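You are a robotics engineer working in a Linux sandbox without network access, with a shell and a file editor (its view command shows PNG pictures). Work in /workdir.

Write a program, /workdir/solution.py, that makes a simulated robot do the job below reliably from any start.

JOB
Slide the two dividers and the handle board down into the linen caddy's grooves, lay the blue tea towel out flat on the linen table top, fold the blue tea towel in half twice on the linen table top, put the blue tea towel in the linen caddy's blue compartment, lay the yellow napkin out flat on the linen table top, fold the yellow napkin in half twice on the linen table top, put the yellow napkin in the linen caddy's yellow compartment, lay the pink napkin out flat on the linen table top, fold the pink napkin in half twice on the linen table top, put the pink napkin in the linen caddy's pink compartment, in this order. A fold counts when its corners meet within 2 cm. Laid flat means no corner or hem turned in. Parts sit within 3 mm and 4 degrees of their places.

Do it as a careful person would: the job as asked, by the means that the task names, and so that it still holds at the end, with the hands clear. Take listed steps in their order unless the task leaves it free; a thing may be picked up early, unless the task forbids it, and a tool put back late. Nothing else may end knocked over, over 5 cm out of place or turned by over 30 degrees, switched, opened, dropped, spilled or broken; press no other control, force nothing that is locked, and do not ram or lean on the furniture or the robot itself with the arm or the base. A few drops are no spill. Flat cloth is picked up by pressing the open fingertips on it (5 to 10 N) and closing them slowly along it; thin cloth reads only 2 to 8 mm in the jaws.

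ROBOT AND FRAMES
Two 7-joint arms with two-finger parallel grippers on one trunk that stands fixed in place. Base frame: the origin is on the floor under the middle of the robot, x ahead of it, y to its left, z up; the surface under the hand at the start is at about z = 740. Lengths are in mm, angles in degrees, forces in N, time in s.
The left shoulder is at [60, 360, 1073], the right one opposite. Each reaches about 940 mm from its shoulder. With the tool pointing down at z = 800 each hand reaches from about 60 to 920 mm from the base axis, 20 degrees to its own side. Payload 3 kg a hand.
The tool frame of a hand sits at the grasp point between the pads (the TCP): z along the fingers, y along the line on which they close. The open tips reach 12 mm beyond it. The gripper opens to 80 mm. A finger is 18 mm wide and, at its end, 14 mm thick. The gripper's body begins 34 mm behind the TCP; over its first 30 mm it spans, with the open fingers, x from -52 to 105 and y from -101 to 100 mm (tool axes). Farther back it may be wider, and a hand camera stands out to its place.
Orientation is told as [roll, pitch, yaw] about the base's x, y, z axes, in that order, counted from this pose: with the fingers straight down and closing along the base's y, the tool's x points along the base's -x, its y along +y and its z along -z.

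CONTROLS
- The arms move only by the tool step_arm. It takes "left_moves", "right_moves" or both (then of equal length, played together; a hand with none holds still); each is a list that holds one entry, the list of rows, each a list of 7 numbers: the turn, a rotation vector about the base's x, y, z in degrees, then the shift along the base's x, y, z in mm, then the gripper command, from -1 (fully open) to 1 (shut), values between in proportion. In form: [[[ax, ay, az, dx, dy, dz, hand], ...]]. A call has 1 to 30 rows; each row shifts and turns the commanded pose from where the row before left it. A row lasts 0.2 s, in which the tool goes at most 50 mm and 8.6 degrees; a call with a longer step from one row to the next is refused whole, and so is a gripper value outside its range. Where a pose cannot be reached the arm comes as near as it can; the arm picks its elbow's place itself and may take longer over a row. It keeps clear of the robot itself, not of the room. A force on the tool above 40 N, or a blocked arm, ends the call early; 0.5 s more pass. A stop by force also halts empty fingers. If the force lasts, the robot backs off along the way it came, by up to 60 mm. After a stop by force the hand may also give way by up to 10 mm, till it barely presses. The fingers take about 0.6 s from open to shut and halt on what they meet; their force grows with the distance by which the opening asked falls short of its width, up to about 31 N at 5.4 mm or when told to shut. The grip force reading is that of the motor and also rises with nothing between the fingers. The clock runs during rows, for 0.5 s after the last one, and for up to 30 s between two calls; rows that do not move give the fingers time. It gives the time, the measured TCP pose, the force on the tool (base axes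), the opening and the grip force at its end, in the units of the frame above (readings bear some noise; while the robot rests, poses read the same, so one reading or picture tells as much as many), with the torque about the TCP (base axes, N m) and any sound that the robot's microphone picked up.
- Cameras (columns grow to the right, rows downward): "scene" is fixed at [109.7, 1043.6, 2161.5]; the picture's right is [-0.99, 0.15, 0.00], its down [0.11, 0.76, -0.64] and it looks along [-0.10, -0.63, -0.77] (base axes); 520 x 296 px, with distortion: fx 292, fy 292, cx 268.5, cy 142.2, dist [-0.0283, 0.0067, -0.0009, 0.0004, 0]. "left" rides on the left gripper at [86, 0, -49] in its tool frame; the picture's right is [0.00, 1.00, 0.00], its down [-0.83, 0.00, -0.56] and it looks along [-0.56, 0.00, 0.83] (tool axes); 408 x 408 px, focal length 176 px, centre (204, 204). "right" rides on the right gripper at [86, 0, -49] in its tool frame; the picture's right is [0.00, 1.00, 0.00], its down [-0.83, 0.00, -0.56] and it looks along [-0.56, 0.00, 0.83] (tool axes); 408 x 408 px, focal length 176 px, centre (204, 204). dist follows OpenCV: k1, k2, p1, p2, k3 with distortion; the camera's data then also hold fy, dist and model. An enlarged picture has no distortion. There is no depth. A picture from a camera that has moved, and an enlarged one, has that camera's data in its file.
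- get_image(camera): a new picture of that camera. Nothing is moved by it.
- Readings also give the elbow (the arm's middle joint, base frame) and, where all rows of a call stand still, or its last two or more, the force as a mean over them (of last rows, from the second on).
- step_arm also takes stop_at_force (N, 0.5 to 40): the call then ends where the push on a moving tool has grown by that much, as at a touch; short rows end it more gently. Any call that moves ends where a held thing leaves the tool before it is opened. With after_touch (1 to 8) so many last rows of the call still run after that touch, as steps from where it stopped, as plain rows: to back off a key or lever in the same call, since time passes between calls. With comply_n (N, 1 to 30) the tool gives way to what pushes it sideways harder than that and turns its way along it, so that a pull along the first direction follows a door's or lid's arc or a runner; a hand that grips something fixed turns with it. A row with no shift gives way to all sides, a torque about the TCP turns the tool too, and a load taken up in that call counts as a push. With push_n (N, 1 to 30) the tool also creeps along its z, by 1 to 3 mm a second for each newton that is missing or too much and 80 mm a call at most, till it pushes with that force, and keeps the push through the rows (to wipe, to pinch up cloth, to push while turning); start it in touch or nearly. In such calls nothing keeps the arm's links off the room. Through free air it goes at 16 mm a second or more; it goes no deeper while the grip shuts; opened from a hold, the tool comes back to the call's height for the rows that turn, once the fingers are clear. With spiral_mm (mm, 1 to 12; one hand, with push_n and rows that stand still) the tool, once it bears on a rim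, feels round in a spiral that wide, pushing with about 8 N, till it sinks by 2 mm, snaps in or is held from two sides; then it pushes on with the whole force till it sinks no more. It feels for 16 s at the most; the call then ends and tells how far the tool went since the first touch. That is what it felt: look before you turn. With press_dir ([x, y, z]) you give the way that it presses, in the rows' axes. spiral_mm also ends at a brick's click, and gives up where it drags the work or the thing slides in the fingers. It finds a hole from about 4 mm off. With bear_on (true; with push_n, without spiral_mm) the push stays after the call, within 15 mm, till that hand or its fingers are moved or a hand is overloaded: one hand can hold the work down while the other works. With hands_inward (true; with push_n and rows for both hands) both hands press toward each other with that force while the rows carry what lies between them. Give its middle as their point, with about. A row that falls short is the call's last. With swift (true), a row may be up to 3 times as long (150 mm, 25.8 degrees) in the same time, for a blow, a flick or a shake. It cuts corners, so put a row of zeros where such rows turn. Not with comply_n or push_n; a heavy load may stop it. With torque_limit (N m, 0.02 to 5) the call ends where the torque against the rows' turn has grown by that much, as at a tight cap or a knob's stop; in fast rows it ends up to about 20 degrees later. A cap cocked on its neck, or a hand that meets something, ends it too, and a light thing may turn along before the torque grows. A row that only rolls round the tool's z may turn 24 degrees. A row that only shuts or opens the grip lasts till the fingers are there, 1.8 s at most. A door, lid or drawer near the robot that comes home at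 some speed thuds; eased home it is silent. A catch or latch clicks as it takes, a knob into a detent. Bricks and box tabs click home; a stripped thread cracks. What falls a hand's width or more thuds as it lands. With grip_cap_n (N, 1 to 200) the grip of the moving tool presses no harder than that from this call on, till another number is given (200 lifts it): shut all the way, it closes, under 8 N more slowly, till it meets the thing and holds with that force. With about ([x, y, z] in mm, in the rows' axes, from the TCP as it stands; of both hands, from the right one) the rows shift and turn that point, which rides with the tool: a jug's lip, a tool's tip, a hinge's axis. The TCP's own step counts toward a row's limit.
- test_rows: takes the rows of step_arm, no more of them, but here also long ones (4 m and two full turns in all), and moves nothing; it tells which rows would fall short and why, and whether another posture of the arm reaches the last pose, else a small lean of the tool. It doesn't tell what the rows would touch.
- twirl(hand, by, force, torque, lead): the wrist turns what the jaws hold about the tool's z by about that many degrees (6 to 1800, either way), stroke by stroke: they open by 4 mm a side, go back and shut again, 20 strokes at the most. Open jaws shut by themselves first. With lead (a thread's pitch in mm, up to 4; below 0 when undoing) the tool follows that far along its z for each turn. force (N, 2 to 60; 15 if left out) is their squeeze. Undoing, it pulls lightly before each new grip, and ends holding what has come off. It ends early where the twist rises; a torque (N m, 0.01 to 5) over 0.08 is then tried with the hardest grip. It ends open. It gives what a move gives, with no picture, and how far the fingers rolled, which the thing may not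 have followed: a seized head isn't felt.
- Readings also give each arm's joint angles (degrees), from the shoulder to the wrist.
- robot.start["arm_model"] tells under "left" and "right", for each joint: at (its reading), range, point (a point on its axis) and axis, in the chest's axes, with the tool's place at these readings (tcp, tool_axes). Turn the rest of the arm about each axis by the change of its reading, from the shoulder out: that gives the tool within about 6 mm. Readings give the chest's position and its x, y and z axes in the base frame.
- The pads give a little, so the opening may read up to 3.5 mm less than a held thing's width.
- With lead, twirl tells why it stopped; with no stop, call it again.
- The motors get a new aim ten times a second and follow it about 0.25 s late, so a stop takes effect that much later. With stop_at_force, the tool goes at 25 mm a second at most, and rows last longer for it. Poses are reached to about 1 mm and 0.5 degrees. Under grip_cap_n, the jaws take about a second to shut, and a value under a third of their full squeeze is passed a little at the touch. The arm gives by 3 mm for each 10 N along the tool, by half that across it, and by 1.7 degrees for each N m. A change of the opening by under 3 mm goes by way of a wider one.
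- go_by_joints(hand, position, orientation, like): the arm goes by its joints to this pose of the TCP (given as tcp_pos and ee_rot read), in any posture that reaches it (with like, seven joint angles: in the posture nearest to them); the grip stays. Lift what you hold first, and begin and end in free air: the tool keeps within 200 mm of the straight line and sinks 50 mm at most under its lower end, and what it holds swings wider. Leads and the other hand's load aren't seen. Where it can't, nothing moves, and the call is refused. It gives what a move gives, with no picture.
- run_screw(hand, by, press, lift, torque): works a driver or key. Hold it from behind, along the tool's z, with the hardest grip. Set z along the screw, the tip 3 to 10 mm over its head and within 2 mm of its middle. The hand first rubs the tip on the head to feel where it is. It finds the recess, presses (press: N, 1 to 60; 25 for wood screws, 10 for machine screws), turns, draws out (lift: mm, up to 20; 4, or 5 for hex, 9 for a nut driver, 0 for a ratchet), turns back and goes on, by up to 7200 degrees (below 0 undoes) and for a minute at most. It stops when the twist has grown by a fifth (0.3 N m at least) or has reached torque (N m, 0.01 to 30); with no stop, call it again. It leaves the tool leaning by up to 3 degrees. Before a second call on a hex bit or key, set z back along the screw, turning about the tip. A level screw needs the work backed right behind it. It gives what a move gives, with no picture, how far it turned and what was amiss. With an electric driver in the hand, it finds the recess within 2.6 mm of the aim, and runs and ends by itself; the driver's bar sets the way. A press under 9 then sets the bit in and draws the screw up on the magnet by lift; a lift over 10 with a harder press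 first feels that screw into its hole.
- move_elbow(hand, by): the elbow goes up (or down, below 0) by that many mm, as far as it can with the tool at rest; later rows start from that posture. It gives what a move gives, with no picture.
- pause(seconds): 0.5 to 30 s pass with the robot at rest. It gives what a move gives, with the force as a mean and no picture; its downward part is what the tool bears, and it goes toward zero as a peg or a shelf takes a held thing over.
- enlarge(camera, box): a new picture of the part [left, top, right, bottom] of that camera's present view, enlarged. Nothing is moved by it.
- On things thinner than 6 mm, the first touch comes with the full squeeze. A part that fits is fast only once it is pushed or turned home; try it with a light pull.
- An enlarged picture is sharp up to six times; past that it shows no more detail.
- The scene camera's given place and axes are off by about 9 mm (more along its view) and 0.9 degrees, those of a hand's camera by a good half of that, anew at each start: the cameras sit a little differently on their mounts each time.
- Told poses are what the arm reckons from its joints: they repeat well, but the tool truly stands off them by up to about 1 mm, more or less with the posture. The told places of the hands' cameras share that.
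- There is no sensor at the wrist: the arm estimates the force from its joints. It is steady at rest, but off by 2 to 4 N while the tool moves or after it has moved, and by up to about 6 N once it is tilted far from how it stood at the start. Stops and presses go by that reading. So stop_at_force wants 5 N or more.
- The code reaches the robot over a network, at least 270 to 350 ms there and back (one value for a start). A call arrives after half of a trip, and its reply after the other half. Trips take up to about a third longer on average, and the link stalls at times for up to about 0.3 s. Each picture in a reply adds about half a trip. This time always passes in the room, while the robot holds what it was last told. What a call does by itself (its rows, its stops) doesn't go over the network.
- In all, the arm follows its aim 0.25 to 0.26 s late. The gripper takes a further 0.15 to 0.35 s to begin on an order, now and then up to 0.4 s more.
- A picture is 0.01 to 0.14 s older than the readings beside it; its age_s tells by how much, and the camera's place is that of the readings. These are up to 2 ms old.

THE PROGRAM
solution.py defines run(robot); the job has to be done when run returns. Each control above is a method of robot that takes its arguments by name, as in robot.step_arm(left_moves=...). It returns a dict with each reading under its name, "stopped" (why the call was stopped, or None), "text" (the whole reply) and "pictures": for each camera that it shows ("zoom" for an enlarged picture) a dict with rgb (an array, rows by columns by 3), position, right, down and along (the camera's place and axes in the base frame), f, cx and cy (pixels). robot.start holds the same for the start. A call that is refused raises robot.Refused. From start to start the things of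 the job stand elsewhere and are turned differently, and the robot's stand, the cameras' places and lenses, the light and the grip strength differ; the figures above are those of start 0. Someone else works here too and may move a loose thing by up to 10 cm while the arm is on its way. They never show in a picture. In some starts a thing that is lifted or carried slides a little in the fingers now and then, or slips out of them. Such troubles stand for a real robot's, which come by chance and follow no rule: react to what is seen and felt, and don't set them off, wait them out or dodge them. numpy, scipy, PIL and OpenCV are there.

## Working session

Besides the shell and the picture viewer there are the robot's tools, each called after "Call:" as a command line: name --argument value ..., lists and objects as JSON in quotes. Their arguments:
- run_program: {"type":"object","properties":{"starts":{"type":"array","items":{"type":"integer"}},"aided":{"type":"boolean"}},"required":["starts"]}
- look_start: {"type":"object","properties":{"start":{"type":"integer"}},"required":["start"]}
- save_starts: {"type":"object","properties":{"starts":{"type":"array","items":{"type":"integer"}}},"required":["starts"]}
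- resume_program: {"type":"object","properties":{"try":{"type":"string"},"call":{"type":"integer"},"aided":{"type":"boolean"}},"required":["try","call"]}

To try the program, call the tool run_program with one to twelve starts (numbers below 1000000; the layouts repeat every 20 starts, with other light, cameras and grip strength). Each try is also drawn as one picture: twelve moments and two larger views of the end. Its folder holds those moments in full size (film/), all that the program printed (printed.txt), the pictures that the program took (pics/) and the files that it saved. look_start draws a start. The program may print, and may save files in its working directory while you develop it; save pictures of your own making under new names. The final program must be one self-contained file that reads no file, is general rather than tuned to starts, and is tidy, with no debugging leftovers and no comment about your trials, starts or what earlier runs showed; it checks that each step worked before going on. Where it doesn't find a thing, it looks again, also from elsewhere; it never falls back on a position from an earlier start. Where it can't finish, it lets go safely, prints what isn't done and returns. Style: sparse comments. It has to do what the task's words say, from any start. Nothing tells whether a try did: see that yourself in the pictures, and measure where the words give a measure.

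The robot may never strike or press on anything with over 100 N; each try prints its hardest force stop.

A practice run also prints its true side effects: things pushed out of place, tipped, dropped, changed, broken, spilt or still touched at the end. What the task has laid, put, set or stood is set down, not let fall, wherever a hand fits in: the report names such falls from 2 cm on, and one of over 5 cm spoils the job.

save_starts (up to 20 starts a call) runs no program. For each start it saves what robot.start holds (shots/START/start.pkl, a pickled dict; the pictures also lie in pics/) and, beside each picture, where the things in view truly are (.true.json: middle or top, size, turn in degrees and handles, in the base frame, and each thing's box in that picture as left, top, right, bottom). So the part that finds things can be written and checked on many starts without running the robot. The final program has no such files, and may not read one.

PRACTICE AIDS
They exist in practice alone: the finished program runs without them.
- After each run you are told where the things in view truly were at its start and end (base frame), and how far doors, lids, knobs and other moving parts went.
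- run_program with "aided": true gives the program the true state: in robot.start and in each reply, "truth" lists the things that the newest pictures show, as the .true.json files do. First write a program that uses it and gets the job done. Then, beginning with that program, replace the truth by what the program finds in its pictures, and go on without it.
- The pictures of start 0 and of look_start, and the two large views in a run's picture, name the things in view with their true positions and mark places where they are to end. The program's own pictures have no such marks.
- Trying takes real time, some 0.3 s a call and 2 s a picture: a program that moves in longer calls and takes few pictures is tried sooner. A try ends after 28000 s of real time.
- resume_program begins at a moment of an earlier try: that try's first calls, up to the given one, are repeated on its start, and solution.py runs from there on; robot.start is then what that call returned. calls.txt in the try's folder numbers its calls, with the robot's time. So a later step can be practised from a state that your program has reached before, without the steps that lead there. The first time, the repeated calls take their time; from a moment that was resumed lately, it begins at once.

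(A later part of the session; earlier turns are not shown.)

```bash
cd /workdir; cat src/c1_caddy.py src/c2_boards.py
```

```text
FLOOR = TABLE + 8
RIM = TABLE + 48
CADDY = vec(262, 125)
PATCH = vec(50, 85)
GREEN = vec(-0.31, 0.15)
MOUNT_DOUBT = vec(4, 4, 8, 0.6, 0.6, 0.6)
# Each compartment's place along the caddy, and its patch's tint against the caddy's green.
COMPARTMENTS = {'yellow': (-166.0, vec(0.24, -0.44)), 'blue': (0.0, vec(-0.17, 0.39)), 'pink': (166.0, vec(0.44, 0.19))}
# The gripper's body, back, camera and wrist: their span in the tool's x, half width and end in z.
HAND_PARTS = ((-24, 24, 101, -34), (-52, 0, 18, -34), (0, 105, 18, -40), (-70, 105, 101, -100))
SQUARE = np.array([(-1, -1), (1, -1), (1, 1), (-1, 1)], float)


def placed(pose, points):
    """Points given in the frame (x, y, heading), in the base frame."""
    points = np.asarray(points, float)
    return pose[:2] + points[..., :1] * along(pose[2]) + points[..., 1:2] * along(pose[2] + 90)


def raised(points, z):
    points = np.asarray(points, float)[..., :2]
    return np.concatenate([points, np.full(points.shape[:-1] + (1,), z)], -1)


def strung(*points):
    """Points every few mm along the line through these."""
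    return np.concatenate([np.linspace(a, b, int(norm(np.subtract(a, b)) / 4) + 2) for a, b in zip(points, points[1:])])


def touches(points, way, opening, margin=4.0):
    """True if the hand would touch the table or one of these points on its way in to this way point."""
    axes = tool_axes(way.turn)
    x, y, z = ((points - way.at) @ axes).T
    hit = (np.abs(x) < 9 + margin) & (np.abs(y) < opening / 2 + 18 + margin - 0.3 * z) & (z < TIP + margin / 2)
    for first, last, half, depth in HAND_PARTS:
        hit |= (x > first - margin) & (x < last + margin) & (np.abs(y) < half + margin) & (z < margin + depth)
        hit |= min((way.at + axes @ (a, b, depth))[2] for a in (first, last) for b in (-half, half)) < TABLE + margin
    return bool(hit.any())


def spot_caddy(view):
    """The caddy's rough pose from its three patches, or None."""
    plan = Plan(view, (100, -800), (1200, 400), FLOOR, 4)
    tint = np.where(plan.seen[..., None], cv2.blur(chroma(plan.rgb), (7, 7)), np.nan)
    best, pose = 0.45, None
    for angle in range(-30, 31, 4):
        def seen_at(*point):
            return np.roll(tint, -np.rint(placed(vec(0, 0, angle), point) / 4).astype(int), (0, 1))

        shares = []
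        for place, contrast in COMPARTMENTS.values():
            for x, y in SQUARE:
                step = seen_at(place + 24 * x, 55 * y) - seen_at(place + 70 * x, 55 * y)
                shares.append(np.clip(1 - np.linalg.norm(step - contrast, axis=-1) / norm(contrast), 0, 1))
        score = cv2.blur(np.nan_to_num(shares).mean(0), (3, 13))
        if score.max() > best:
            best, pose = score.max(), vec(*plan.xy[np.unravel_index(score.argmax(), score.shape)], angle)
    return pose


def patch_levels(view, covered=()):
    tint = chroma(view.rgb, 0.7)
    return {colour: tint @ contrast / (contrast @ contrast)
            for colour, (_, contrast) in COMPARTMENTS.items() if colour not in covered}


def patches(view, levels, pose):
    """The scene of the coloured patches in one view."""
    return [(view, raised(placed(pose, SQUARE * PATCH + (COMPARTMENTS[colour][0], 0)), FLOOR), level)
            for colour, level in levels.items()]


class Table:
    """Where the caddy stands and which part of the table top is free to work on."""

    def __init__(self, arms, eyes):
        self.arms, self.eyes = arms, eyes
        self.filled, self.holder = [], None
        self.caddy = self.find_caddy()
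        views = self.calibrate()
        self.front = self.front_edge(views['right'][::2])
        self.back = self.front + 321
        for hand in HANDS:
            plan = Plan(views[hand][0], (self.front + 10, self.right + 15), (self.back, self.right + 300), TABLE, 2)
            eyes.wood[hand] = commonest(chroma(plan.rgb)[plan.seen])

    @property
    def right(self):
        return placed(self.caddy, SQUARE * CADDY)[:, 1].max()

    def fixtures(self):
        """Points along the top edges of the caddy and of the leaflet behind the work place."""
        rim = strung(*raised(placed(self.caddy, SQUARE[[0, 1, 2, 3, 0]] * CADDY), RIM))
        handle = strung(*raised(placed(self.caddy, [(CADDY[0] - 8, -100), (CADDY[0] - 8, 100)]), RIM + 30))
        leaflet = [strung((self.front + 491, self.right + 90, z), (self.front + 491, self.right + 560, z))
                   for z in np.arange(TABLE, TABLE + 280, 20)]
        return np.concatenate([rim, handle, *leaflet])

    def find_caddy(self):
        pose = spot_caddy(View(self.arms.robot.start['pictures']['right']))
        for camera in ((420, -380, 1180), (600, -300, 1180), (350, -150, 1180)):
            if pose is None:
                self.eyes.go('right', camera, vec(0, 15, 0))
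                pose = spot_caddy(self.eyes.whole('right'))
        if pose is None:
            raise Failed('the caddy is not to be seen')
        return pose

    def calibrate(self):
        """Measures the caddy's pose and both cameras' mounts from several sides; gives the views."""
        x, y, _ = self.caddy
        stations = {'right': [((x - 200, y + 50, 1050), (0, 18, 0)), ((x - 80, y - 70, 990), (0, 14, 90)),
                              ((x, y - 20, 1040), (0, 10, 160))],
                    'left': [((x - 240, max(y + 210, -170), 1080), (0, 0, -55)),
                             ((x - 80, max(y + 250, -110), 1100), (0, 0, -115))]}
        views = {hand: [] for hand in HANDS}
        for hand, poses in stations.items():
            for camera, turn in poses:
                self.eyes.go(hand, camera, vec(*turn))
                views[hand].append(self.eyes.whole(hand))
        levels = {view: patch_levels(view) for hand in HANDS for view in views[hand]}

        def scene(values):
            items = []
            for hand, mount in zip(HANDS, values[3:].reshape(2, 6)):
                for view in views[hand]:
                    view.correct(mount)
                    items += patches(view, levels[view], values[:3])
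            return items

        found, agreeing = fit_outlines(np.r_[self.caddy, np.zeros(12)], np.r_[30, 30, 10, MOUNT_DOUBT, MOUNT_DOUBT],
                                       scene, (24, 12, 5, 3))
        if agreeing < 400:
            raise Failed('the caddy could not be measured')
        self.caddy = found[:3]
        self.eyes.mount = dict(zip(HANDS, found[3:].reshape(2, 6)))
        return views

    def front_edge(self, views):
        """The table's near edge: where it cuts off the dark stand of the robot in every view."""
        end = placed(self.caddy, SQUARE * CADDY)[:, 0].min()
        steps = []
        for view in views:
            plan = Plan(view, (end - 150, self.caddy[1] - 100), (end - 4, self.caddy[1] + 280), TABLE)
            light = plan.rgb[..., 0] / (plan.rgb[-10:, :, 0].mean() + 1)
            both = plan.seen[6:] & plan.seen[:-6]
            steps.append(((light[6:] - light[:-6]) * both).mean(1))
        return plan.low[0] + 7 + int(np.argmax(np.min(steps, 0)))

    def measure_caddy(self, hand):
        """Updates the caddy's pose from where the hand stands; true if the patches were seen."""
        view = self.eyes.whole(hand)
        levels, mount = patch_levels(view, self.filled), self.eyes.mount[hand]

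        def scene(values):
            view.correct(mount + np.r_[view.told[1][2] * values[3], 0, 0, 0])
            return patches(view, levels, values[:3])

        found, agreeing = fit_outlines(np.r_[self.caddy, 0], (20, 20, 5, 1), scene, (16, 6, 2.5))
        if agreeing > 55:
            self.caddy = found[:3]
        return agreeing > 55

    def refind_caddy(self):
        for aside in ((-110, -60), (0, -20), (-180, 30)):
            self.eyes.go('right', raised(self.caddy[:2] + aside, 1100), vec(0, 15, 90))
            if self.measure_caddy('right'):
                return
            pose = spot_caddy(self.eyes.whole('right'))
            if pose is not None:
                self.caddy = pose
        raise Failed('the caddy is not to be seen')


Board = namedtuple('Board', 'name groove height')
BOARDS = (Board('near divider', -83.0, 40.0), Board('far divider', 83.0, 40.0), Board('handle board', -249.0, 70.0))
HALF_BOARD = 119.5
WAIST = 20.0
IN_HOLDER = TABLE + 5
SLOT = 38.0
OFF_CENTRE = 45.0
CARRY = TABLE + 75

# A board's pose is its middle, WAIST above its foot, then its heading, pitch and roll.


def board_axes(poses):
    """The directions along a board, through it and up it."""
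    return np.moveaxis(Rotation.from_euler('ZYX', np.asarray(poses)[..., 3:], degrees=True).as_matrix(), -1, 0)


def board_top(board, run):
    return np.interp(np.abs(run), (55, HALF_BOARD), (board.height, 40)) - WAIST


def board_corners(board, pose):
    runs = (-HALF_BOARD, HALF_BOARD, -55, 55)[:2 if board.height == 40 else 4]
    face = [(run, -WAIST) for run in runs[:2]] + [(run, board_top(board, run)) for run in runs]
    return pose[:3] + np.array([(run, side, up) for run, up in face for side in (-3, 3)]) @ board_axes(pose)


def board_edges(board, pose):
    run = np.linspace(-HALF_BOARD, HALF_BOARD, 60)
    edges = [np.c_[run, 0 * run, up] for up in (board_top(board, run), 0 * run, 0 * run - WAIST)]
    return pose[:3] + np.concatenate(edges) @ board_axes(pose)


def upright(place, foot):
    return vec(place[0], place[1], foot + WAIST, place[2], 0, 0)


def board_level(view, wood):
    """1 where the picture is white or pale green, 0 on the wood."""
    u, v = np.moveaxis(chroma(view.rgb, 1.0) - wood, -1, 0)
    return np.clip((v - u) / 0.28, -0.2, 1.2)


def board_evidence(board, view, wood):
    """Where the picture has this board's colour."""
    u, v = np.moveaxis(chroma(view.rgb, 0.7) - wood, -1, 0)
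    light = cv2.GaussianBlur(view.rgb[..., 1].astype(np.float32), (0, 0), 0.7)
    light /= np.median(light[np.hypot(u, v) <= np.percentile(np.hypot(u, v), 20)])
    towel = cv2.morphologyEx((v - u > 0.75).astype(np.uint8), cv2.MORPH_CLOSE, np.ones((9, 9)))
    pale = ramp(v - u, 0.08, 0.18) * ramp(v - u, 0.8, 0.65) * (1 - towel) * ramp(u + v, 0.25, 0.18)
    if board.height > 40:
        own = pale * ramp(u + v, 0.06, -0.06) * ramp(light, 2.0, 1.6)
    else:
        own = pale * (1 - ramp(u + v, -0.04, -0.1) * ramp(light, 2.0, 1.6)) * ramp(light, 0.6, 0.9)
    return np.where(view.past_fingers(), own, np.nan)


def changes(view, before):
    """Where a picture differs from an earlier one taken from the same place."""
    rows, columns = np.indices(view.rgb.shape[:2]) + 0.5
    earlier = sample(before.rgb, before.pixel(view.ground(np.dstack([columns, rows]), FLOOR + 15)))
    now, then = (np.log(cv2.GaussianBlur(rgb.astype(np.float32), (0, 0), 0.9) + 8) for rgb in (view.rgb, earlier))
    step = np.nan_to_num(now - then)
    return ramp(np.abs(step - np.median(step, (0, 1))).max(-1), 0.04, 0.14)


def board_scores(board, poses, evidence):
    """How well boards in these poses fill the evidence of each view, with none just outside their outlines."""
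    along_it, through, up = (axis[:, None] for axis in board_axes(poses))
    run = np.linspace(-112, 112, 12)[:, None]
    middle = poses[:, None, :3]
    foot, top = (middle + along_it * run + up * height for height in (-WAIST, board_top(board, run)))
    ends = np.concatenate([middle + along_it * end + up * height for end in (-126, 126) for height in (-14, 0, 14)], 1)
    scores = []
    for view, image in evidence:
        def seen(*points, unknown):
            return np.nan_to_num(sample(image, view.pixel(np.concatenate(points, 1))), nan=unknown).mean(1)

        side = np.cross(along_it, view.position - middle)
        side /= np.linalg.norm(side, axis=-1, keepdims=True) * np.sign((side * up).sum(-1, keepdims=True) + 1e-9)
        thick = 3 * np.abs((side * through).sum(-1, keepdims=True))
        inside = seen(foot + side * (1.5 - thick), (2 * foot + top) / 3, top + side * (thick - 1.5), unknown=0.3)
        outside = seen(foot - side * (thick + 4), top + side * (thick + 4), unknown=0.2)
        scores.append(inside - 0.8 * outside - 0.2 * seen(ends, unknown=0.2))
    return np.mean(scores, 0)


def search_boards(board, evidence, low, high, standing):
    """Likely poses of such boards within the box, best first, each with its score."""
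    random = np.random.default_rng(0)
    heights = [IN_HOLDER + 36] if standing else np.arange(TABLE + 4, RIM + 45, 6)
    cells = np.stack(np.meshgrid(np.arange(low[0], high[0], 3), np.arange(low[1], high[1], 3), heights), -1)
    cells = cells.reshape(len(cells), -1, 3)
    support = np.mean([np.nan_to_num(sample(image, view.pixel(cells)), nan=0.3) for view, image in evidence], 0)
    cells = cells[support > min(0.7, 0.75 * support.max())]
    if len(cells) < 10:
        return []
    first, second = cells[random.integers(len(cells), size=(2, 200000))]
    span = np.linalg.norm(second - first, axis=1)
    first, second, span = (a[(span > 60) & (span < 235)][:6000] for a in (first, second, span))
    if not len(span):
        return []
    way = (second - first) / span[:, None]
    poses = np.c_[(first + second) / 2 + way * ((HALF_BOARD - span / 2) * random.uniform(-1, 1, len(span)))[:, None],
                  np.degrees(np.arctan2(way[:, 1], way[:, 0])), -np.degrees(np.arcsin(way[:, 2])),
                  random.choice((-90, -45, 0, 0, 45, 90), len(span))]
    spread = vec(1, 1, 1, 0.6, 0.6, 3)
    if standing:
        poses[:, [2, 4, 5]] = IN_HOLDER + WAIST, 0, 0
        spread *= (1, 1, 0, 1, 0, 0)

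    def rated(poses):
        along_it, _, up = board_axes(poses)
        lowest = poses[:, 2] - HALF_BOARD * np.abs(along_it[:, 2]) - WAIST * np.abs(up[:, 2])
        outside = (poses[:, :2] < low) | (poses[:, :2] > high)
        return board_scores(board, poses, evidence) - 0.02 * np.maximum(TABLE - lowest, 0) - outside.any(1)

    poses = poses[np.argsort(-rated(poses))[:120]]
    for turn, size in enumerate(np.geomspace(6, 0.5, 36)):
        steps = random.normal(size=(len(poses), 24, 6)) * spread * size * (random.random((len(poses), 24, 6)) < 0.5)
        steps[..., :3] += board_axes(poses)[0][:, None] * random.normal(size=(len(poses), 24, 1)) * 2 * size
        steps[:, 0] = 0
        tries = poses[:, None] + steps
        scores = rated(tries.reshape(-1, 6)).reshape(len(poses), -1)
        order = np.argsort(-scores.max(1))[:max(24, 120 - 12 * turn)]
        poses, scores = tries[order, scores.argmax(1)[order]], scores.max(1)[order]
    return list(zip(scores, poses))


def stands(pose):
    along_it, through, _ = board_axes(pose)
    return abs(along_it[2]) < 0.07 and abs(through[2]) < 0.25 and pose[2] < IN_HOLDER + WAIST + 7


class Fitter:
    """Takes the boards from wherever they are and slides them into their grooves."""

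    def __init__(self, arms, eyes, table):
        self.arms, self.eyes, self.table = arms, eyes, table
        self.seated, self.waiting, self.before = [], [], None
        self.low = vec(table.front - 10, table.right - 290)
        self.high = vec(table.front + 500, table.right + 400)
< truncated lines 319-380 >
....front + 175, self.table.right + 120, 0)

    def holds(self, hand, least=2, most=12):
        return least < self.arms.width(hand) < most

    def reaches(self, hand, stops):
        """Clears the other hand away if this one can go through these way points."""
        other = OTHER[hand]
        aside = self.arms.make_room(other, SIDE[other] * max(SIDE[other] * stop.at[1] for stop in stops))
        if not self.arms.can({hand: stops, other: [aside] * len(stops)}):
            return False
        self.arms.move({other: aside})
        return True

    def hold_at(self, hand, place, foot, height, lean=0.0, offset=OFF_CENTRE):
        """The way point at which this hand holds an upright board at this height over its foot."""
        turn = closing_along(hand, place[2] + 90)
        outboard = tool_axes(turn)[:, 0]
        turn = leaning(turn, along(wrap(place[2] + 90, 0, 180)), lean)
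        return Way(vec(*place[:2], foot) + outboard * offset - tool_axes(turn)[:, 2] * height, turn)

    def choose_hold(self, board, place):
        """A hand that reaches both the board and its groove, how high it grips and how far it leans."""
        for lean in (0, 4, 8, 12):
            for hand in ('right', 'left'):
                height = next((h for h in board.height - vec(10, 7, 4) if not touches(
                    self.obstacles(), self.hold_at(hand, place, IN_HOLDER, h, lean), 0, 3)), board.height - 1)
                stops = [self.hold_at(hand, place + (8, 0, 0), foot, height, lean) for foot in (CARRY, IN_HOLDER, CARRY)]
                stops += [self.hold_at(hand, self.groove(board) - (8, 0, 0), foot, height) for foot in (CARRY, FLOOR)]
                if self.reaches(hand, stops):
                    return hand, height, lean
        return None

    def measure(self, board, hand, corners_for, start, doubt):
        """Fits the board's outline in a close-up of its outboard half; None if it is not there."""
        axes, at = tool_axes(self.arms.turn(hand)), self.arms.at(hand)
        view = self.eyes.close_up(hand, [at + axes @ p for p in ((112, 0, 45), (5, 0, 20))])
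        level = board_level(view, self.eyes.wood[hand])
        found, agreeing = fit_outlines(start, doubt, lambda values: [(view, corners_for(values), level)], (14, 6, 2))
        return found if agreeing > 14 else None

    def pick(self, board, pose, hand, height, lean):
        """Grips a standing board and lifts it; gives the grip's height over its foot, or None."""
        arms, place = self.arms, pose[[0, 1, 3]]
        foot = TABLE if norm(place[:2] - self.bench()[:2]) < 60 else IN_HOLDER
        opening = 28 if board.height == 40 else 52
        over = self.hold_at(hand, place, foot + 48, board.height - 1, lean)
        arms.follow({hand: [Way(over.at + (0, 0, 60), over.turn, opening), over]})

        def leaning_pose(p):
            pose = upright(p, foot) + (0, 0, 0, 0, 0, p[3])
            return pose + np.r_[(board_axes(pose)[2] - (0, 0, 1)) * WAIST, 0, 0, 0]

        found = self.measure(board, hand, lambda p: board_corners(board, leaning_pose(p)), np.r_[place, 0], (10, 10, 4, 3))
        if found is None:
            return None
        place, hold = found[:3], self.hold_at(hand, found[:3], foot, height, lean)
        slant = raised(board_axes(leaning_pose(found))[2] + tool_axes(hold.turn)[:, 2], 0) * height * (0.8 if opening < 30 else 0.3)
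        arms.move({hand: Way(hold.at + slant - tool_axes(hold.turn)[:, 2] * 30, hold.turn)})
        if not arms.move({hand: Way(hold.at + slant)}, step=8, stop_at_force=12):
            arms.follow({hand: [hold, Way(opening=SHUT)]})
        height = arms.at(hand)[2] - foot
        if not self.holds(hand):
            arms.grip([hand], opening)
            return None
        arms.follow({hand: [Way(arms.at(hand) - tool_axes(hold.turn)[:, 2] * 25),
                            self.hold_at(hand, place, CARRY, height, lean)]}, step=12)
        return height

    def in_hand(self, board, hand, height):
        """The board's pose in the tool's frame, taken with y and z reversed."""
        axes, at = tool_axes(self.arms.turn(hand)) * (1, -1, -1), self.arms.at(hand)
        return self.measure(board, hand, lambda p: at + board_corners(board, p) @ axes.T,
                            vec(-OFF_CENTRE, 0, WAIST - height, 0, 0, 0), (10, 0.7, 0.15, 0.4, 0.6, 0.3))

    def above_groove(self, board, hand, grip, foot):
        place = self.groove(board)
        turn = closing_along(hand, place[2] + 90) - (0, 0, grip[3])
        return Way(vec(*place[:2], foot + WAIST) - tool_axes(turn) @ (grip[:3] * (1, -1, -1)), turn)

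    def threading(self, board, entry):
        """Way points that feed the far end of the board into its groove, and then the end under the camera."""
        outboard, sideways, _ = tool_axes(entry.turn).T
        middle = raised(self.groove(board), RIM)

        def way(out, near, far):
            (near_aside, near_up), (far_aside, far_up) = near, far
            tilt, swing = np.degrees(vec(near_up - far_up, near_aside - far_aside) / (2 * HALF_BOARD))
            turn = leaning(entry.turn, outboard, tilt) - (0, 0, swing)
            shift = outboard * out + sideways * (near_aside + far_aside) / 2 + (0, 0, (near_up + far_up) / 2)
            return Way(middle + shift + tool_axes(turn) @ tool_axes(entry.turn).T @ (entry.at - middle), turn)

        parts = np.linspace(0, 1, 45)
        sweep = 3 * np.sin(6 * np.pi * parts) * np.minimum(1, 4 - 4 * parts)
        return ([way(1, (aside, 12 - 7 * part), (aside, 3 - 10 * part)) for part, aside in zip(parts, sweep)]
                + [way(max(-3.5, 1 - 30 * part), (aside, 5 - 16 * part), (0, -7 - 3 * part)) for part, aside in zip(parts, sweep)])

    def slide_in(self, board, hand, height):
        """Lines the held board up with its grooves and lowers it; true if it went all the way down."""
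        arms, grip = self.arms, self.in_hand(board, hand, height)
        if grip is None or abs(grip[4]) > 4:
            return False
        high, low = (self.above_groove(board, hand, grip, foot) for foot in (CARRY, RIM + 10))
        inland = vec(max(0, self.table.front + 140 - high.at[0]), 0, 0)
        arms.follow({hand: [Way(high.at + inland, high.turn), Way(low.at + inland * 0.6 + (0, 0, 4)), low]}, step=25)
        if not self.holds(hand) or not self.table.measure_caddy(hand):
            return False
        entry = self.above_groove(board, hand, grip, RIM)
        ways = self.threading(board, entry)
        arms.settle(hand, ways[0], 1.0)
        aim = entry.at - 1.5 * tool_axes(entry.turn)[:, 0]
        if not arms.follow({hand: ways + [Way(aim - (0, 0, 14), entry.turn)]}, stop_at_force=18):
            arms.move({hand: Way(aim - (0, 0, 50), entry.turn)}, step=5, stop_at_force=8)
        return self.holds(hand) and arms.at(hand)[2] - entry.at[2] < FLOOR - RIM + 7

    def press_home(self, board, hand):
        """Lets go and presses on the board's top; true if that is where it belongs at both ends."""
        arms, top = self.arms, FLOOR + board.height + TIP
        arms.follow({hand: [Way(opening=26), Way((*arms.at(hand)[:2], top + 20))]}, step=15)
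        heights = []
        for run in (45, -45):
            spot = placed(self.groove(board), (run, 0))
            arms.move({hand: Way((*spot, top + 15), None, SHUT)}, step=25, rest=2)
            arms.move({hand: Way((*spot, top - 8))}, step=4, stop_at_force=7)
            heights.append(arms.at(hand)[2] - top)
            arms.shift([hand], (0, 0, 15))
        arms.rise(TABLE + 150)
        return np.abs(heights).max() < 3.5

    def stand_on_bench(self, hand, height, offset=OFF_CENTRE):
        """Presses the held board's foot on the free table, so that it sits level; gives the grip's height."""
        arms = self.arms
        arms.move({hand: Way((*arms.at(hand)[:2], max(arms.at(hand)[2], CARRY + 20 + height)))}, step=12)
        stops = [self.hold_at(hand, self.bench(), foot, height, 0, offset) for foot in (CARRY + 20, TABLE + 45, TABLE - 20)]
        arms.follow({hand: stops[:2]}, step=25)
        if self.holds(hand):
            arms.move({hand: stops[2]}, step=5, stop_at_force=8)
        return arms.at(hand)[2] - TABLE

    def let_go(self, hand, opening=30):
        self.arms.grip([hand], opening, rest=1)
        self.arms.shift([hand], -50 * tool_axes(self.arms.turn(hand))[:, 2], step=15)

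    def rescue_grips(self, board, pose):
        """Grips on a fallen board, best first: hand, way point, opening, offset along the board and its up direction."""
        along_it, through, up = board_axes(pose)
        if board.height == 40 and up[2] < 0:
            up = -up
        grips = []
        for run in (55, -55, 75, -75, 35, -35, 95, -95, 0):
            top = board_top(board, run)
            flat = through * np.sign(through[2])
            for point, outward, opening in ((up * (top - 8), up, 34.0),
                                            (up * (top - WAIST) / 2 + flat * 8, flat, min(80, top + WAIST + 22))):
                for hand in HANDS if outward[2] > 0.55 else ():
                    for sense in (1, -1):
                        axes = np.array([sense * along_it, np.cross(-outward, sense * along_it), -outward]).T
                        turn = Rotation.from_matrix(axes * (-1, 1, -1)).as_euler('xyz', degrees=True)
                        turn[2] = wrap(turn[2], -80 * SIDE[hand])
                        way = Way(pose[:3] + along_it * run + point, turn, opening)
                        cost = (2 * (1 - outward[2]) + abs(abs(run) - 55) / 100 + 0.5 * (run * sense < 30)
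                                + abs(turn[2] + 80 * SIDE[hand]) / 400 - SIDE[hand] * way.at[1] / 3000)
                        if abs(turn[2] + 80 * SIDE[hand]) < 115:
                            grips.append((cost, hand, way, outward is up, run * sense, up))
        return [grip[1:] for grip in sorted(grips, key=lambda grip: grip[0])]

    def rescue(self, board, pose, skip):
        """Brings a board that lies, leans or stands out of reach to the free table, upright if it can."""
        arms, obstacles = self.arms, self.obstacles()
        for hand, way, edgewise, offset, up in self.rescue_grips(board, pose):
            back = Way(way.at - tool_axes(way.turn)[:, 2] * 45, way.turn, way.opening)
            high = Way((*back.at[:2], max(CLEAR + 30, back.at[2] + 20)), way.turn, way.opening)
            bench = self.hold_at(hand, self.bench(), CARRY, 30, 0, offset)
            if not touches(obstacles, way, way.opening, 3) and self.reaches(hand, [high, back, way, high, bench]):
                skip -= 1
                if skip < 0:
                    break
        else:
            return
        arms.follow({hand: [high, back]})
        arms.move({hand: Way(way.at + tool_axes(way.turn)[:, 2] * 2)}, step=6, stop_at_force=7)
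        arms.shift([hand], (0, 0, 1))
        arms.grip([hand], SHUT)
        if not (self.holds(hand) if edgewise else self.holds(hand, 30, 76)):
            return self.let_go(hand, way.opening)
        arms.shift([hand], (0, 0, 90), step=12)
        if not edgewise and offset >= 30:
            handed = self.hand_over(board, hand, offset, np.sign(tool_axes(way.turn)[:, 1] @ up))
            if handed:
                hand, offset, edgewise = OTHER[hand], handed, True
        if edgewise:
            self.stand_on_bench(hand, board_top(board, offset) + WAIST - 8, offset)
            return self.let_go(hand)
        stops = [self.hold_at(hand, self.bench(), z, TIP, 0, offset) for z in (CARRY + 30, TABLE + 30, TABLE - 5)]
        arms.follow({hand: stops[:2]}, step=25)
        arms.move({hand: stops[2]}, step=5, stop_at_force=7)
        self.let_go(hand, way.opening)

    def hand_over(self, board, giver, offset, upward):
        """Passes a board held flat to the other hand, which takes its top edge; gives that grip's offset, or None."""
        arms, taker, side = self.arms, OTHER[giver], SIDE[giver]
        taken = max(OFF_CENTRE, 110 - offset)
        up = vec(0, -side, 1) / np.sqrt(2)
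        for upward in (upward, -upward)[:2 if board.height == 40 else 1]:
            yaws = (0, 180 * side) if upward == -side else (-180 * side, 0)
            turns = [leaning(vec(0, 0, yaw), (0, toward), 45) for yaw, toward in zip(yaws, (-side, side))]
            (give_x, _, give_z), (take_x, _, take_z) = (tool_axes(turn).T for turn in turns)
            for x, y in ((150, 0), (190, 0), (150, 80), (150, -80), (110, 0), (230, 0)):
                middle = vec(self.table.front + x, max(y, self.table.right + 60), TABLE + 170)
                give = Way(middle + give_x * offset + up * (board_top(board, offset) - WAIST) / 2 - give_z * 8, turns[0])
                take = Way(middle + take_x * taken + up * (board_top(board, taken) - 8), turns[1], 40)
                ready = Way(take.at - take_z * 90, take.turn, 40)
                away = Way(give.at - give_z * 70)
                if arms.can({giver: [give, Way(), away], taker: [ready, take, Way()]}):
                    arms.rise(TABLE + 170)
                    arms.move({giver: give, taker: ready}, step=30)
                    if self.holds(giver, 30, 76) and not arms.move({taker: take}, step=8, stop_at_force=8):
                        arms.grip([taker], SHUT)
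                    if not self.holds(taker):
                        arms.follow({taker: [Way(opening=40), ready]})
                        arms.move({taker: arms.make_room(taker, self.bench()[1])})
                        return None
                    arms.follow({giver: [Way(opening=80), away]}, step=15)
                    arms.move({giver: arms.make_room(giver, self.bench()[1])})
                    return taken
        return None

    def fit(self, board):
        self.before = None
        fumbles = 0
        for _ in range(12):
            pose = self.find(board)
            choice = self.choose_hold(board, pose[[0, 1, 3]]) if stands(pose) and pose[1] > self.table.right + 60 else None
            if choice is None:
                self.rescue(board, pose, fumbles % 4)
                fumbles += 1
                continue
            hand, height, fumbles = choice[0], self.pick(board, pose, *choice), 0
            for _ in range(4):
                if height is None or not self.holds(hand):
                    break
                if self.slide_in(board, hand, height):
                    if self.press_home(board, hand):
                        self.seated.append(board)
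                        self.waiting = []
                        return
                    break
                if self.holds(hand):
                    height = self.stand_on_bench(hand, height)
                    self.arms.shift([hand], (0, 0, CARRY - TABLE), step=15)
            if height is not None and self.holds(hand):
                self.stand_on_bench(hand, height)
                self.let_go(hand)
        raise Failed(f'the {board.name} would not go into its grooves')
```

```bash
cd /workdir; sed -n 136,212p src/c2_boards.py; sed -n 1,330p src/d_cloth.py
```

```text
class Fitter:
    """Takes the boards from wherever they are and slides them into their grooves."""

    def __init__(self, arms, eyes, table):
        self.arms, self.eyes, self.table = arms, eyes, table
        self.seated, self.waiting, self.before = [], [], None
        self.low = vec(table.front - 10, table.right - 290)
        self.high = vec(table.front + 500, table.right + 400)

    def survey(self, aside):
        """Three views of the caddy and the table beside it."""
        x, y = (self.low + self.high) / 2
        corners = raised(self.low + (self.high - self.low) * (SQUARE + 1) / 2, FLOOR)
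        stations = [((x - 170, y - 20, 1200), 0), ((min(x + 110, 640), min(y + 60, -100), 1170), 0), ((x - 20, y - 200, 1200), 30)]
        return [self.eyes.aim('right', vec(*camera) + aside, corners, yaw) for camera, yaw in stations]

    def evidence(self, board, views):
        return [(view, board_evidence(board, view, self.eyes.wood['right'])) for view in views]

    def beside_caddy(self, board, views, standing=True):
        """The poses of the boards of this kind that are not yet in the caddy, nearest first."""
        evidence, found = self.evidence(board, views), []
        for _ in range(2 if board is BOARDS[0] else 1):
            best = search_boards(board, evidence, (self.low[0], self.table.right + 60), self.high, standing)[:1]
            if best and best[0][0] > (0.4 if standing else 0.6):
                found.append(best[0][1])
                for view, image in evidence:
                    outline = cv2.convexHull(view.pixel(board_corners(board, found[-1])).astype(np.int32))
                    cv2.fillConvexPoly(image, outline, 0)
                    cv2.polylines(image, [outline], True, 0, 3)
        return sorted(found, key=lambda pose: pose[0])

    def find(self, board):
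        """The board's pose: where the scene has changed since its first sight, or else beside the caddy."""
        views, first_sight = self.survey((0, 0, 0)), self.before is None
        found = self.beside_caddy(board, views)
        if not first_sight:
            evidence = [(view, image * changes(view, before))
                        for (view, image), before in zip(self.evidence(board, views), self.before)]
            best = search_boards(board, evidence, self.low, self.high, False)[:1]
            if best and best[0][0] > (0.7 if len(found) > (board is BOARDS[0]) else 0.37):
                return best[0][1]
        if found and first_sight:
            self.before, self.waiting = views, [board_edges(board, pose) for pose in found[1:]]
            if board is not BOARDS[-1]:
                self.waiting += [board_edges(BOARDS[-1], pose) for pose in self.beside_caddy(BOARDS[-1], views)]
        for aside in ((-40, 130, -30), (-90, -70, -60)):
            if not found:
                views = self.survey(aside)
                found = self.beside_caddy(board, views) or self.beside_caddy(board, views, False)
        if not found:
            raise Failed(f'the {board.name} is not to be seen')
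        if first_sight:
            self.note_holder(board, found[0])
        return found[0]

    def note_holder(self, board, pose):
        """The holder lies under a board that has not been touched yet."""
        facing = wrap(pose[3] + 90, 0, 180)
        self.table.holder = vec(*(pose[:2] + along(facing) * SLOT * (1 - BOARDS.index(board))), facing)

    def obstacles(self):
        seated = [board_edges(board, upright(self.groove(board), FLOOR)) for board in self.seated]
        return np.concatenate([self.table.fixtures(), *seated, *self.waiting])

    def groove(self, board):
        return vec(*placed(self.table.caddy, (board.groove, 0)), self.table.caddy[2] + 90)

    def bench(self):
        return vec(self.table.front + 175, self.table.right + 120, 0)

    def holds(self, hand, least=2, most=12):
        return least < self.arms.width(hand) < most

    def reaches(self, hand, stops):
        """Clears the other hand away if this one can go through these way points."""


Cloth = namedtuple('Cloth', 'name colour long short')
CLOTHS = (Cloth('blue tea towel', 'blue', 393.0, 258.0),
          Cloth('yellow napkin', 'yellow', 251.0, 251.0),
          Cloth('pink napkin', 'pink', 251.0, 251.0))
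Grasp = namedtuple('Grasp', 'score ends whole side')
Oblong = namedtuple('Oblong', 'middle facing depth width corners')
HOLDER = vec(55, 70)
NEAREST = 245.0
PINCH = 40.0
OVERHANG = 22.0
OVERVIEW = vec(200, 255)


def pair(middle, line, gap, z, out=0.0, back=0.0, opening=None):
    """Way points for both hands back to back on a line, leaning apart and leaning back."""
    ways = {}
    for hand in HANDS:
        outward = along(line) * SIDE[hand]
        turn = leaning(leaning(SQUARE_ON[hand] + (0, 0, line - 90), -outward, out), along(line + 90), back)
        ways[hand] = Way(raised(middle + outward * gap / 2, z), turn, opening)
    return ways


def chain(*stops):
    return {hand: [stop[hand] for stop in stops] for hand in stops[0]}


def backed(grips, by):
    return {hand: way._replace(at=way.at - tool_axes(way.turn)[:, 2] * by) for hand, way in grips.items()}


def clearance(grips):
    """How near the middle lines of the two hands' bodies and cameras come to each other."""
    spine = np.r_[np.linspace((0, -101, -50), (0, 101, -50), 15), np.linspace((0, 0, -50), (95, 0, -50), 7)]
    left, right = (way.at + spine @ tool_axes(way.turn).T for way in grips.values())
    return np.linalg.norm(left[:, None] - right, axis=-1).min()


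def skim_length(hang):
    """How far the hands go while they lay hanging cloth down: its hem must trail before it takes weight."""
    return 130 + (hang - 49) / 0.8


def fingertips(spots, x, z, lean, opening=None):
    """Way points with the fingers tipped forwards and the end of the rear pad at this x and height."""
    ways = {}
    for hand, y in spots.items():
        turn = leaning(SQUARE_ON[hand], vec(1, 0), lean)
        _, closing, fingers = tool_axes(turn).T
        ways[hand] = Way(vec(x, y, TABLE + z) - TIP * fingers + closing * np.sign(closing[0]) * (opening or 0) / 2, turn, opening)
    return ways


def oblong(shape):
    """The rectangle that an outline follows; its depth lies in the direction that faces away from the robot."""
    box = cv2.boxPoints(cv2.minAreaRect(shape.contour)).astype(float)
    box = box[np.argsort([heading(p - box.mean(0)) for p in box])]
    lines = []
    for a, b in zip(box, np.roll(box, -1, 0)):
        way = unit(b - a)
        on, off = (shape.points - a) @ way, (shape.points - a) @ across(way)
        near = shape.points[(on > 12) & (on < norm(b - a) - 12) & (np.abs(off) < 30)]
        line = cv2.fitLine(near.astype(np.float32), cv2.DIST_HUBER, 0, 0.01, 0.01).ravel() if len(near) > 20 else np.r_[way, a]
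        lines.append((line[2:], line[:2]))
    corners = np.array([p + u * np.linalg.lstsq(np.array([u, -v]).T, q - p, rcond=None)[0][0]
                        for (p, u), (q, v) in zip(np.roll(lines, 1, 0), lines)], float)
    corners = min((np.roll(corners, k, 0) for k in range(4)), key=lambda c: abs(heading(c[1] + c[2] - c[0] - c[3])))
    deep, wide = (SQUARE.T @ corners) / 2
    return Oblong(corners.mean(0), heading(deep - across(wide)), norm(deep), norm(wide), corners)


def spans(shape, frame, corner):
    """The depth and width of an outline at one corner of its rectangle, counted from the opposite sides."""
    near = shape.points[np.linalg.norm(shape.points - frame.corners[corner], axis=1) < 45] - frame.corners[corner - 2]
    sides = [unit(frame.corners[corner - k] - frame.corners[corner - 2]) for k in ((1, 3) if corner % 2 else (3, 1))]
    return vec(*(np.abs(near @ across(side)).max(initial=0) for side in sides))


class Linen:
    """Lays out, folds and stows one cloth."""

    def __init__(self, cloth, arms, eyes, table, fixtures):
        self.cloth, self.arms, self.eyes, self.table, self.fixtures = cloth, arms, eyes, table, fixtures
        self.diagonal = np.hypot(cloth.long, cloth.short)
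        self.random = np.random.default_rng(0)
        self.lane = self.left = self.place = self.plan = self.wood = self.room = None
        self.tail, self.missed = vec(0, 0), []

    def obstacles(self):
        grid = np.stack(np.meshgrid(*(np.linspace(-half - 6, half + 6, 25) for half in HOLDER)), -1).reshape(-1, 2)
        return np.concatenate([self.fixtures(), raised(placed(self.table.holder, grid), TABLE + 17)])

    def glance(self, middle, half):
        """Takes a picture of this part of the table from above."""
        middle = vec(max(middle[0], self.table.front - 16 + half[0]), middle[1])
        hand = 'left' if middle[1] > 40 else 'right'
        camera = (min(middle[0], 700), middle[1] + 20 * SIDE[hand], TABLE + np.clip(1.85 * max(half), 300, 470))
        self.eyes.go(hand, camera, SQUARE_ON[hand] + (0, 12, 0))
        self.plan, self.wood = self.eyes.plan(hand, middle - half, middle + half), self.eyes.wood[hand]

    def outline(self, cloth):
        """The outline of a cloth in the last picture, or None."""
        x, y = np.moveaxis(self.plan.xy, -1, 0)
        outline = self.plan.outline(cloth_mask(self.plan, cloth.colour, self.wood) & (x > self.table.front - 4) & (y > self.table.right))
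        return Shape(outline) if outline is not None and cv2.contourArea(outline.astype(np.float32)) > 3000 else None

    def choose_lane(self):
        """Clears a lane between the caddy and the other cloths, as near the robot's middle as it can be."""
        table, half = self.table, self.cloth.long / 2
        needed = table.right + self.cloth.long + 50
        for attempt in range(4):
            self.glance((table.front + 260, table.right + 560), vec(280, 255))
            others = [shape for shape in map(self.outline, CLOTHS[CLOTHS.index(self.cloth) + 1:]) if shape]
            near = [(point, shape) for shape in others for point in shape.points if point[0] < table.back - 20]
            point, shape = min(near, key=lambda item: item[0][1], default=((0, table.right + 780), None))
            if point[1] > needed or attempt == 3:
                break
            self.shove(point + unit(shape.middle - point) * 40, needed - point[1] + 30)
        self.left, own = point[1], self.outline(self.cloth)
        self.lane = max(table.right + half + 25, min(self.left - half - 20, max(0, table.right + half + 70)))
        self.place = vec(table.front + 170, self.lane) if own is None or own.middle[1] < self.lane + 180 else own.middle

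    def shove(self, spot, by):
        """Presses on a cloth that lies in the way and slides it to the left."""
        grip = {'left': Way(raised(spot, DOWN + 3), SQUARE_ON['left'], 30)}
        self.arms.travel(backed(grip, 110))
        if self.reachable(grip):
            self.touch_down(grip, 6)
            self.arms.shift(grip, (0, by, 0), step=15, push_n=6)
        self.arms.rise()

    def look(self, half=OVERVIEW):
        """The cloth's outline, looking elsewhere when it is not where it was left."""
        table = self.table
        elsewhere = [vec(table.front + x, table.right + y) for x in (190, 420) for y in (220, 600)]
        for middle in (self.place, *elsewhere):
            for _ in range(3):
                self.glance(middle, half)
                shape, half = self.outline(self.cloth), np.maximum(half, OVERVIEW) + (25, 0)
                if shape is None:
                    break
                low, high = shape.points.min(0), shape.points.max(0)
                middle = (low + high) / 2
                if (low > self.plan.xy[3, 3]).all() and (high < self.plan.xy[-4, -4]).all():
                    break
            if shape is not None:
                self.place = shape.middle
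                self.map_room(shape)
                return shape
        if self.fetch():
            return self.look()
        raise Failed(f'the {self.cloth.name} is not to be seen')

    def map_room(self, shape):
        """How far inside the cloth each point lies, where a fingertip can reach the table."""
        free = cv2.fillPoly(np.zeros(self.plan.seen.shape, np.uint8), [np.int32(shape.points - self.plan.low)[:, ::-1]], 1)
        holder = placed(self.table.holder, SQUARE * (HOLDER + 18))
        cv2.fillPoly(free, [np.int32(holder - self.plan.low)[:, ::-1]], 0)
        free[self.plan.xy[..., 1] < self.table.right + 18] = 0
        self.room = cv2.distanceTransform(free, cv2.DIST_L2, 5) - cv2.distanceTransform(1 - free, cv2.DIST_L2, 5)

    def bite(self, target, closing, swings):
        """The pinch nearest to a point with both fingertips on the cloth: its cost, place and swing."""
        steps = np.arange(-72, 73, 2.0)
        spots = target + np.stack(np.meshgrid(steps, steps), -1)
        base = np.linalg.norm(spots - target, axis=-1) + 10 * np.maximum(NEAREST - spots[..., 0], 0)
        for miss in self.missed:
            base += 2 * np.maximum(14 - np.linalg.norm(spots - miss, axis=-1), 0)

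        def room(points):
            return np.nan_to_num(sample(self.room, (points - self.plan.low + 0.5)[..., ::-1]), nan=-50)

        bites = []
        for swing in swings:
            tip = along(closing + swing) * PINCH / 2
            lack = 11 - np.min([room(spots + tip), room(spots - tip), room(spots) - 7], 0)
            cost = base + 0.2 * abs(swing) + 5 * np.maximum(lack, 0)
            bites.append((cost.min(), spots[np.unravel_index(cost.argmin(), cost.shape)], swing))
        return min(bites, key=lambda bite: bite[0])

    def holds(self, hands=HANDS):
        return all(self.arms.width(hand) > 0.8 for hand in hands)

    def reachable(self, grips, *then):
        obstacles = self.obstacles()
        if any(touches(obstacles, way, way.opening) for way in grips.values()):
            return False
        return self.arms.can(chain(backed(grips, 110), grips, *then), 50, 8.5)

    def stand_off(self):
        """Takes the empty hands up and apart."""
        arms = self.arms
        low = {hand: Way(arms.at(hand), arms.turn(hand)) for hand in HANDS if arms.at(hand)[2] < CLEAR - 20}
        if low:
            arms.move(backed(low, 100))
        gap = arms.at('left') - arms.at('right')
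        if norm(gap) < 220:
            arms.move({hand: Way(arms.at(hand) + SIDE[hand] * (unit(gap) * 40 + (0, 80, 0)) + (0, 0, 30)) for hand in HANDS})

    def touch_down(self, grips, force=7):
        """Presses the open fingertips on the cloth; true if they got there."""
        arms = self.arms
        for stop in (backed(grips, 110), backed(grips, 28)):
            if arms.move(stop) and any(arms.off(hand, stop[hand]) > 12 for hand in grips):
                return False
            if any(arms.off(hand, stop[hand]) > 4 for hand in grips):
                arms.move(stop)
        arms.move(backed(grips, 1.5), step=5, stop_at_force=10)
        arms.press(grips, force)
        return all(arms.at(hand)[2] < way.at[2] + 12 for hand, way in grips.items())

    def gather(self, hands):
        """Draws the pressed fingertips together along the cloth."""
        arms = self.arms
        for _ in range(3):
            widths = {hand: arms.width(hand) for hand in hands}
            count = int(max(widths.values()) / 10)
            ladders = {hand: np.linspace(width, min(width, 9), count + 1)[1:] for hand, width in widths.items()}
            if not count or not arms.follow({h: [Way(opening=w) for w in ladders[h]] for h in hands}, push_n=7, rest=2):
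                break
        arms.follow({hand: [Way(arms.at(hand) + (0, 0, 3)), Way(opening=SHUT)] for hand in hands})
        if max(arms.width(hand) for hand in hands) > 6:
            arms.grip(hands, SHUT, rest=2)

    def pinch(self, grips):
        """Gathers the cloth between the fingers; true if all these hands hold it."""
        arms = self.arms
        if self.touch_down(grips):
            self.gather(grips)
            if self.holds(grips):
                self.missed = []
                return True
        self.missed += [way.at[:2] for hand, way in grips.items() if not 0.8 < arms.width(hand) < 12]
        arms.grip(grips, PINCH, rest=1)
        self.stand_off()
        return False

    def let_go(self, hands, onward=(0, 0)):
        self.arms.grip(hands, 26, rest=1)
        self.arms.shift(hands, (*onward, 45), step=15)
        self.arms.rise()

    def put_down(self):
        """Lowers whatever the hands still hold onto the middle of the lane and lets go."""
        arms, middle = self.arms, vec(self.table.front + 170, self.lane)
        arms.rise(TABLE + 200)
        gap = np.clip(norm(arms.at('left') - arms.at('right')), 130, 0.8 * self.cloth.long)
        arms.follow(chain(*[pair(middle, 90, gap, TABLE + z, 8) for z in (self.cloth.short, 40)]), step=25)
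        self.let_go(HANDS)
        self.place, self.tail = middle, vec(0, 0)

    def lay(self, ways, step):
        """Carries the cloth through these way points; if that is cut short, puts it down and gives false."""
        self.arms.follow(ways, step=step)
        arrived = all(self.arms.off(hand, stops[-1]) < 60 for hand, stops in ways.items())
        if not arrived:
            self.put_down()
        return arrived

    def tighten(self, most):
        """Draws the hands apart till the cloth between them is taut; gives their distance."""
        arms = self.arms
        spare = (most - (arms.at('left') - arms.at('right'))[1]) / 2
        taut = arms.move({h: Way(arms.at(h) + (0, SIDE[h] * spare, 0)) for h in HANDS}, step=12, stop_at_force=6)
        return (arms.at('left') - arms.at('right'))[1] - (6 if taut else 0)

    def sweep(self, gap, track):
        """Way points for both hands side by side, from (x, y, height, lean) points."""
        return chain(*[pair(vec(x, y), 90, gap, TABLE + z, 0, lean) for x, y, z, lean in track])

    def grain(self, start, end, inward):
        """1 where the stripes run along this edge, -1 where they run across it."""
        grey = cv2.GaussianBlur(self.plan.rgb[..., 0], (0, 0), 1.2)
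        points = np.linspace(start, end, 40)[3:-3, None] + inward * np.arange(12, 40, 2)[:, None]
        i, j = np.clip((points - self.plan.low).astype(int), 0, np.array(grey.shape) - 1).reshape(-1, 2).T
        slope = np.stack(np.gradient(grey), -1)[i, j]
        over, on = ((slope @ inward) ** 2).sum(), ((slope @ across(inward)) ** 2).sum()
        return (over - on) / (over + on + 1e-6)

    def rating(self, shape, corner):
        """How likely a corner of the outline is a free corner of the cloth; those that hung lowest are."""
        behind = (shape.points @ self.tail).max() - corner.at @ self.tail
        misses = sum(norm(corner.at - miss) < 60 for miss in self.missed)
        quality = corner.quality if corner.at[0] > self.table.front + 4 else -0.1
        return (0.15 + quality) * (0.3 + 0.7 * np.exp(-behind / 130)) * 0.5 ** misses

    def edge_grasps(self, shape, corner, sense):
        """Ways to hold a corner and the straight edge that leaves it in this sense, each with its promise."""
        cloth, end = self.cloth, shape.points[corner.ends[sense < 0]]
        partners = [c.at for c in shape.corners if c is not corner and norm(c.at - end) < 30 and c.quality > 0.15]
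        end = partners[0] if partners else end
        length, way = norm(end - corner.at), unit(end - corner.at)
        lengthwise = cloth.long == cloth.short or self.grain(corner.at, end, across(way) * sense) > -0.2
        side = cloth.long if lengthwise else cloth.short
        missing = side - length
        if lengthwise and -25 < missing < 50:
            # A shortfall is a hem turned in at one end, which only opens if the fingers keep off it.
            inset = 0 if partners and missing < 12 else max(missing, 10) + 14
            hung_lower = (corner.at - end) @ self.tail > 100
            yield 2.0 if inset else 3.0, (corner.at + way * inset * (not hung_lower), end - way * inset), True
        for spare in (30, 70, 120):
            reach = min(length, side) - spare
            promise = 1.4 * reach / side if not lengthwise else (0.3 + 0.9 * reach / side) * (0.6 if partners else 1)
            yield promise, (corner.at, corner.at + way * reach), False

    def grasps(self, shape):
        """Pairs of points to lift the cloth by: a corner with one of its edges, or else two corners."""
        found = []
        for corner in shape.corners:
            rating = self.rating(shape, corner)
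            for sense in (1, -1):
                found += [Grasp(rating * promise, ends, whole, 1) for promise, ends, whole in self.edge_grasps(shape, corner, sense)]
            for other in shape.corners:
                promise = 0.25 + 0.25 * norm(other.at - corner.at) / self.cloth.long
                found.append(Grasp(min(rating, self.rating(shape, other)) * promise, (corner.at, other.at), False, 0))
        return [grasp for grasp in found if norm(np.subtract(*grasp.ends)) > 130]

    def hoist(self, grips, x, z):
        """Way points that lift two pinched points and turn the line between them across the lane."""
        left, right = (grips[hand].at[:2] for hand in HANDS)
        middle, line, gap = (left + right) / 2, wrap(heading(left - right), 90), norm(left - right) - 8
        stops = [{hand: Way(raised(way.at, TABLE + 90), way.turn) for hand, way in grips.items()}]
        for part in (1 / 3, 2 / 3, 1):
            stops.append(pair(middle + (vec(x, self.lane) - middle) * part, line + (90 - line) * part, gap,
                              TABLE + 90 + (z - 90) * min(1, 1.5 * part), abs(line - 90) * (1 - part) / 5))
        return stops

    def stance(self, grasp):
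```

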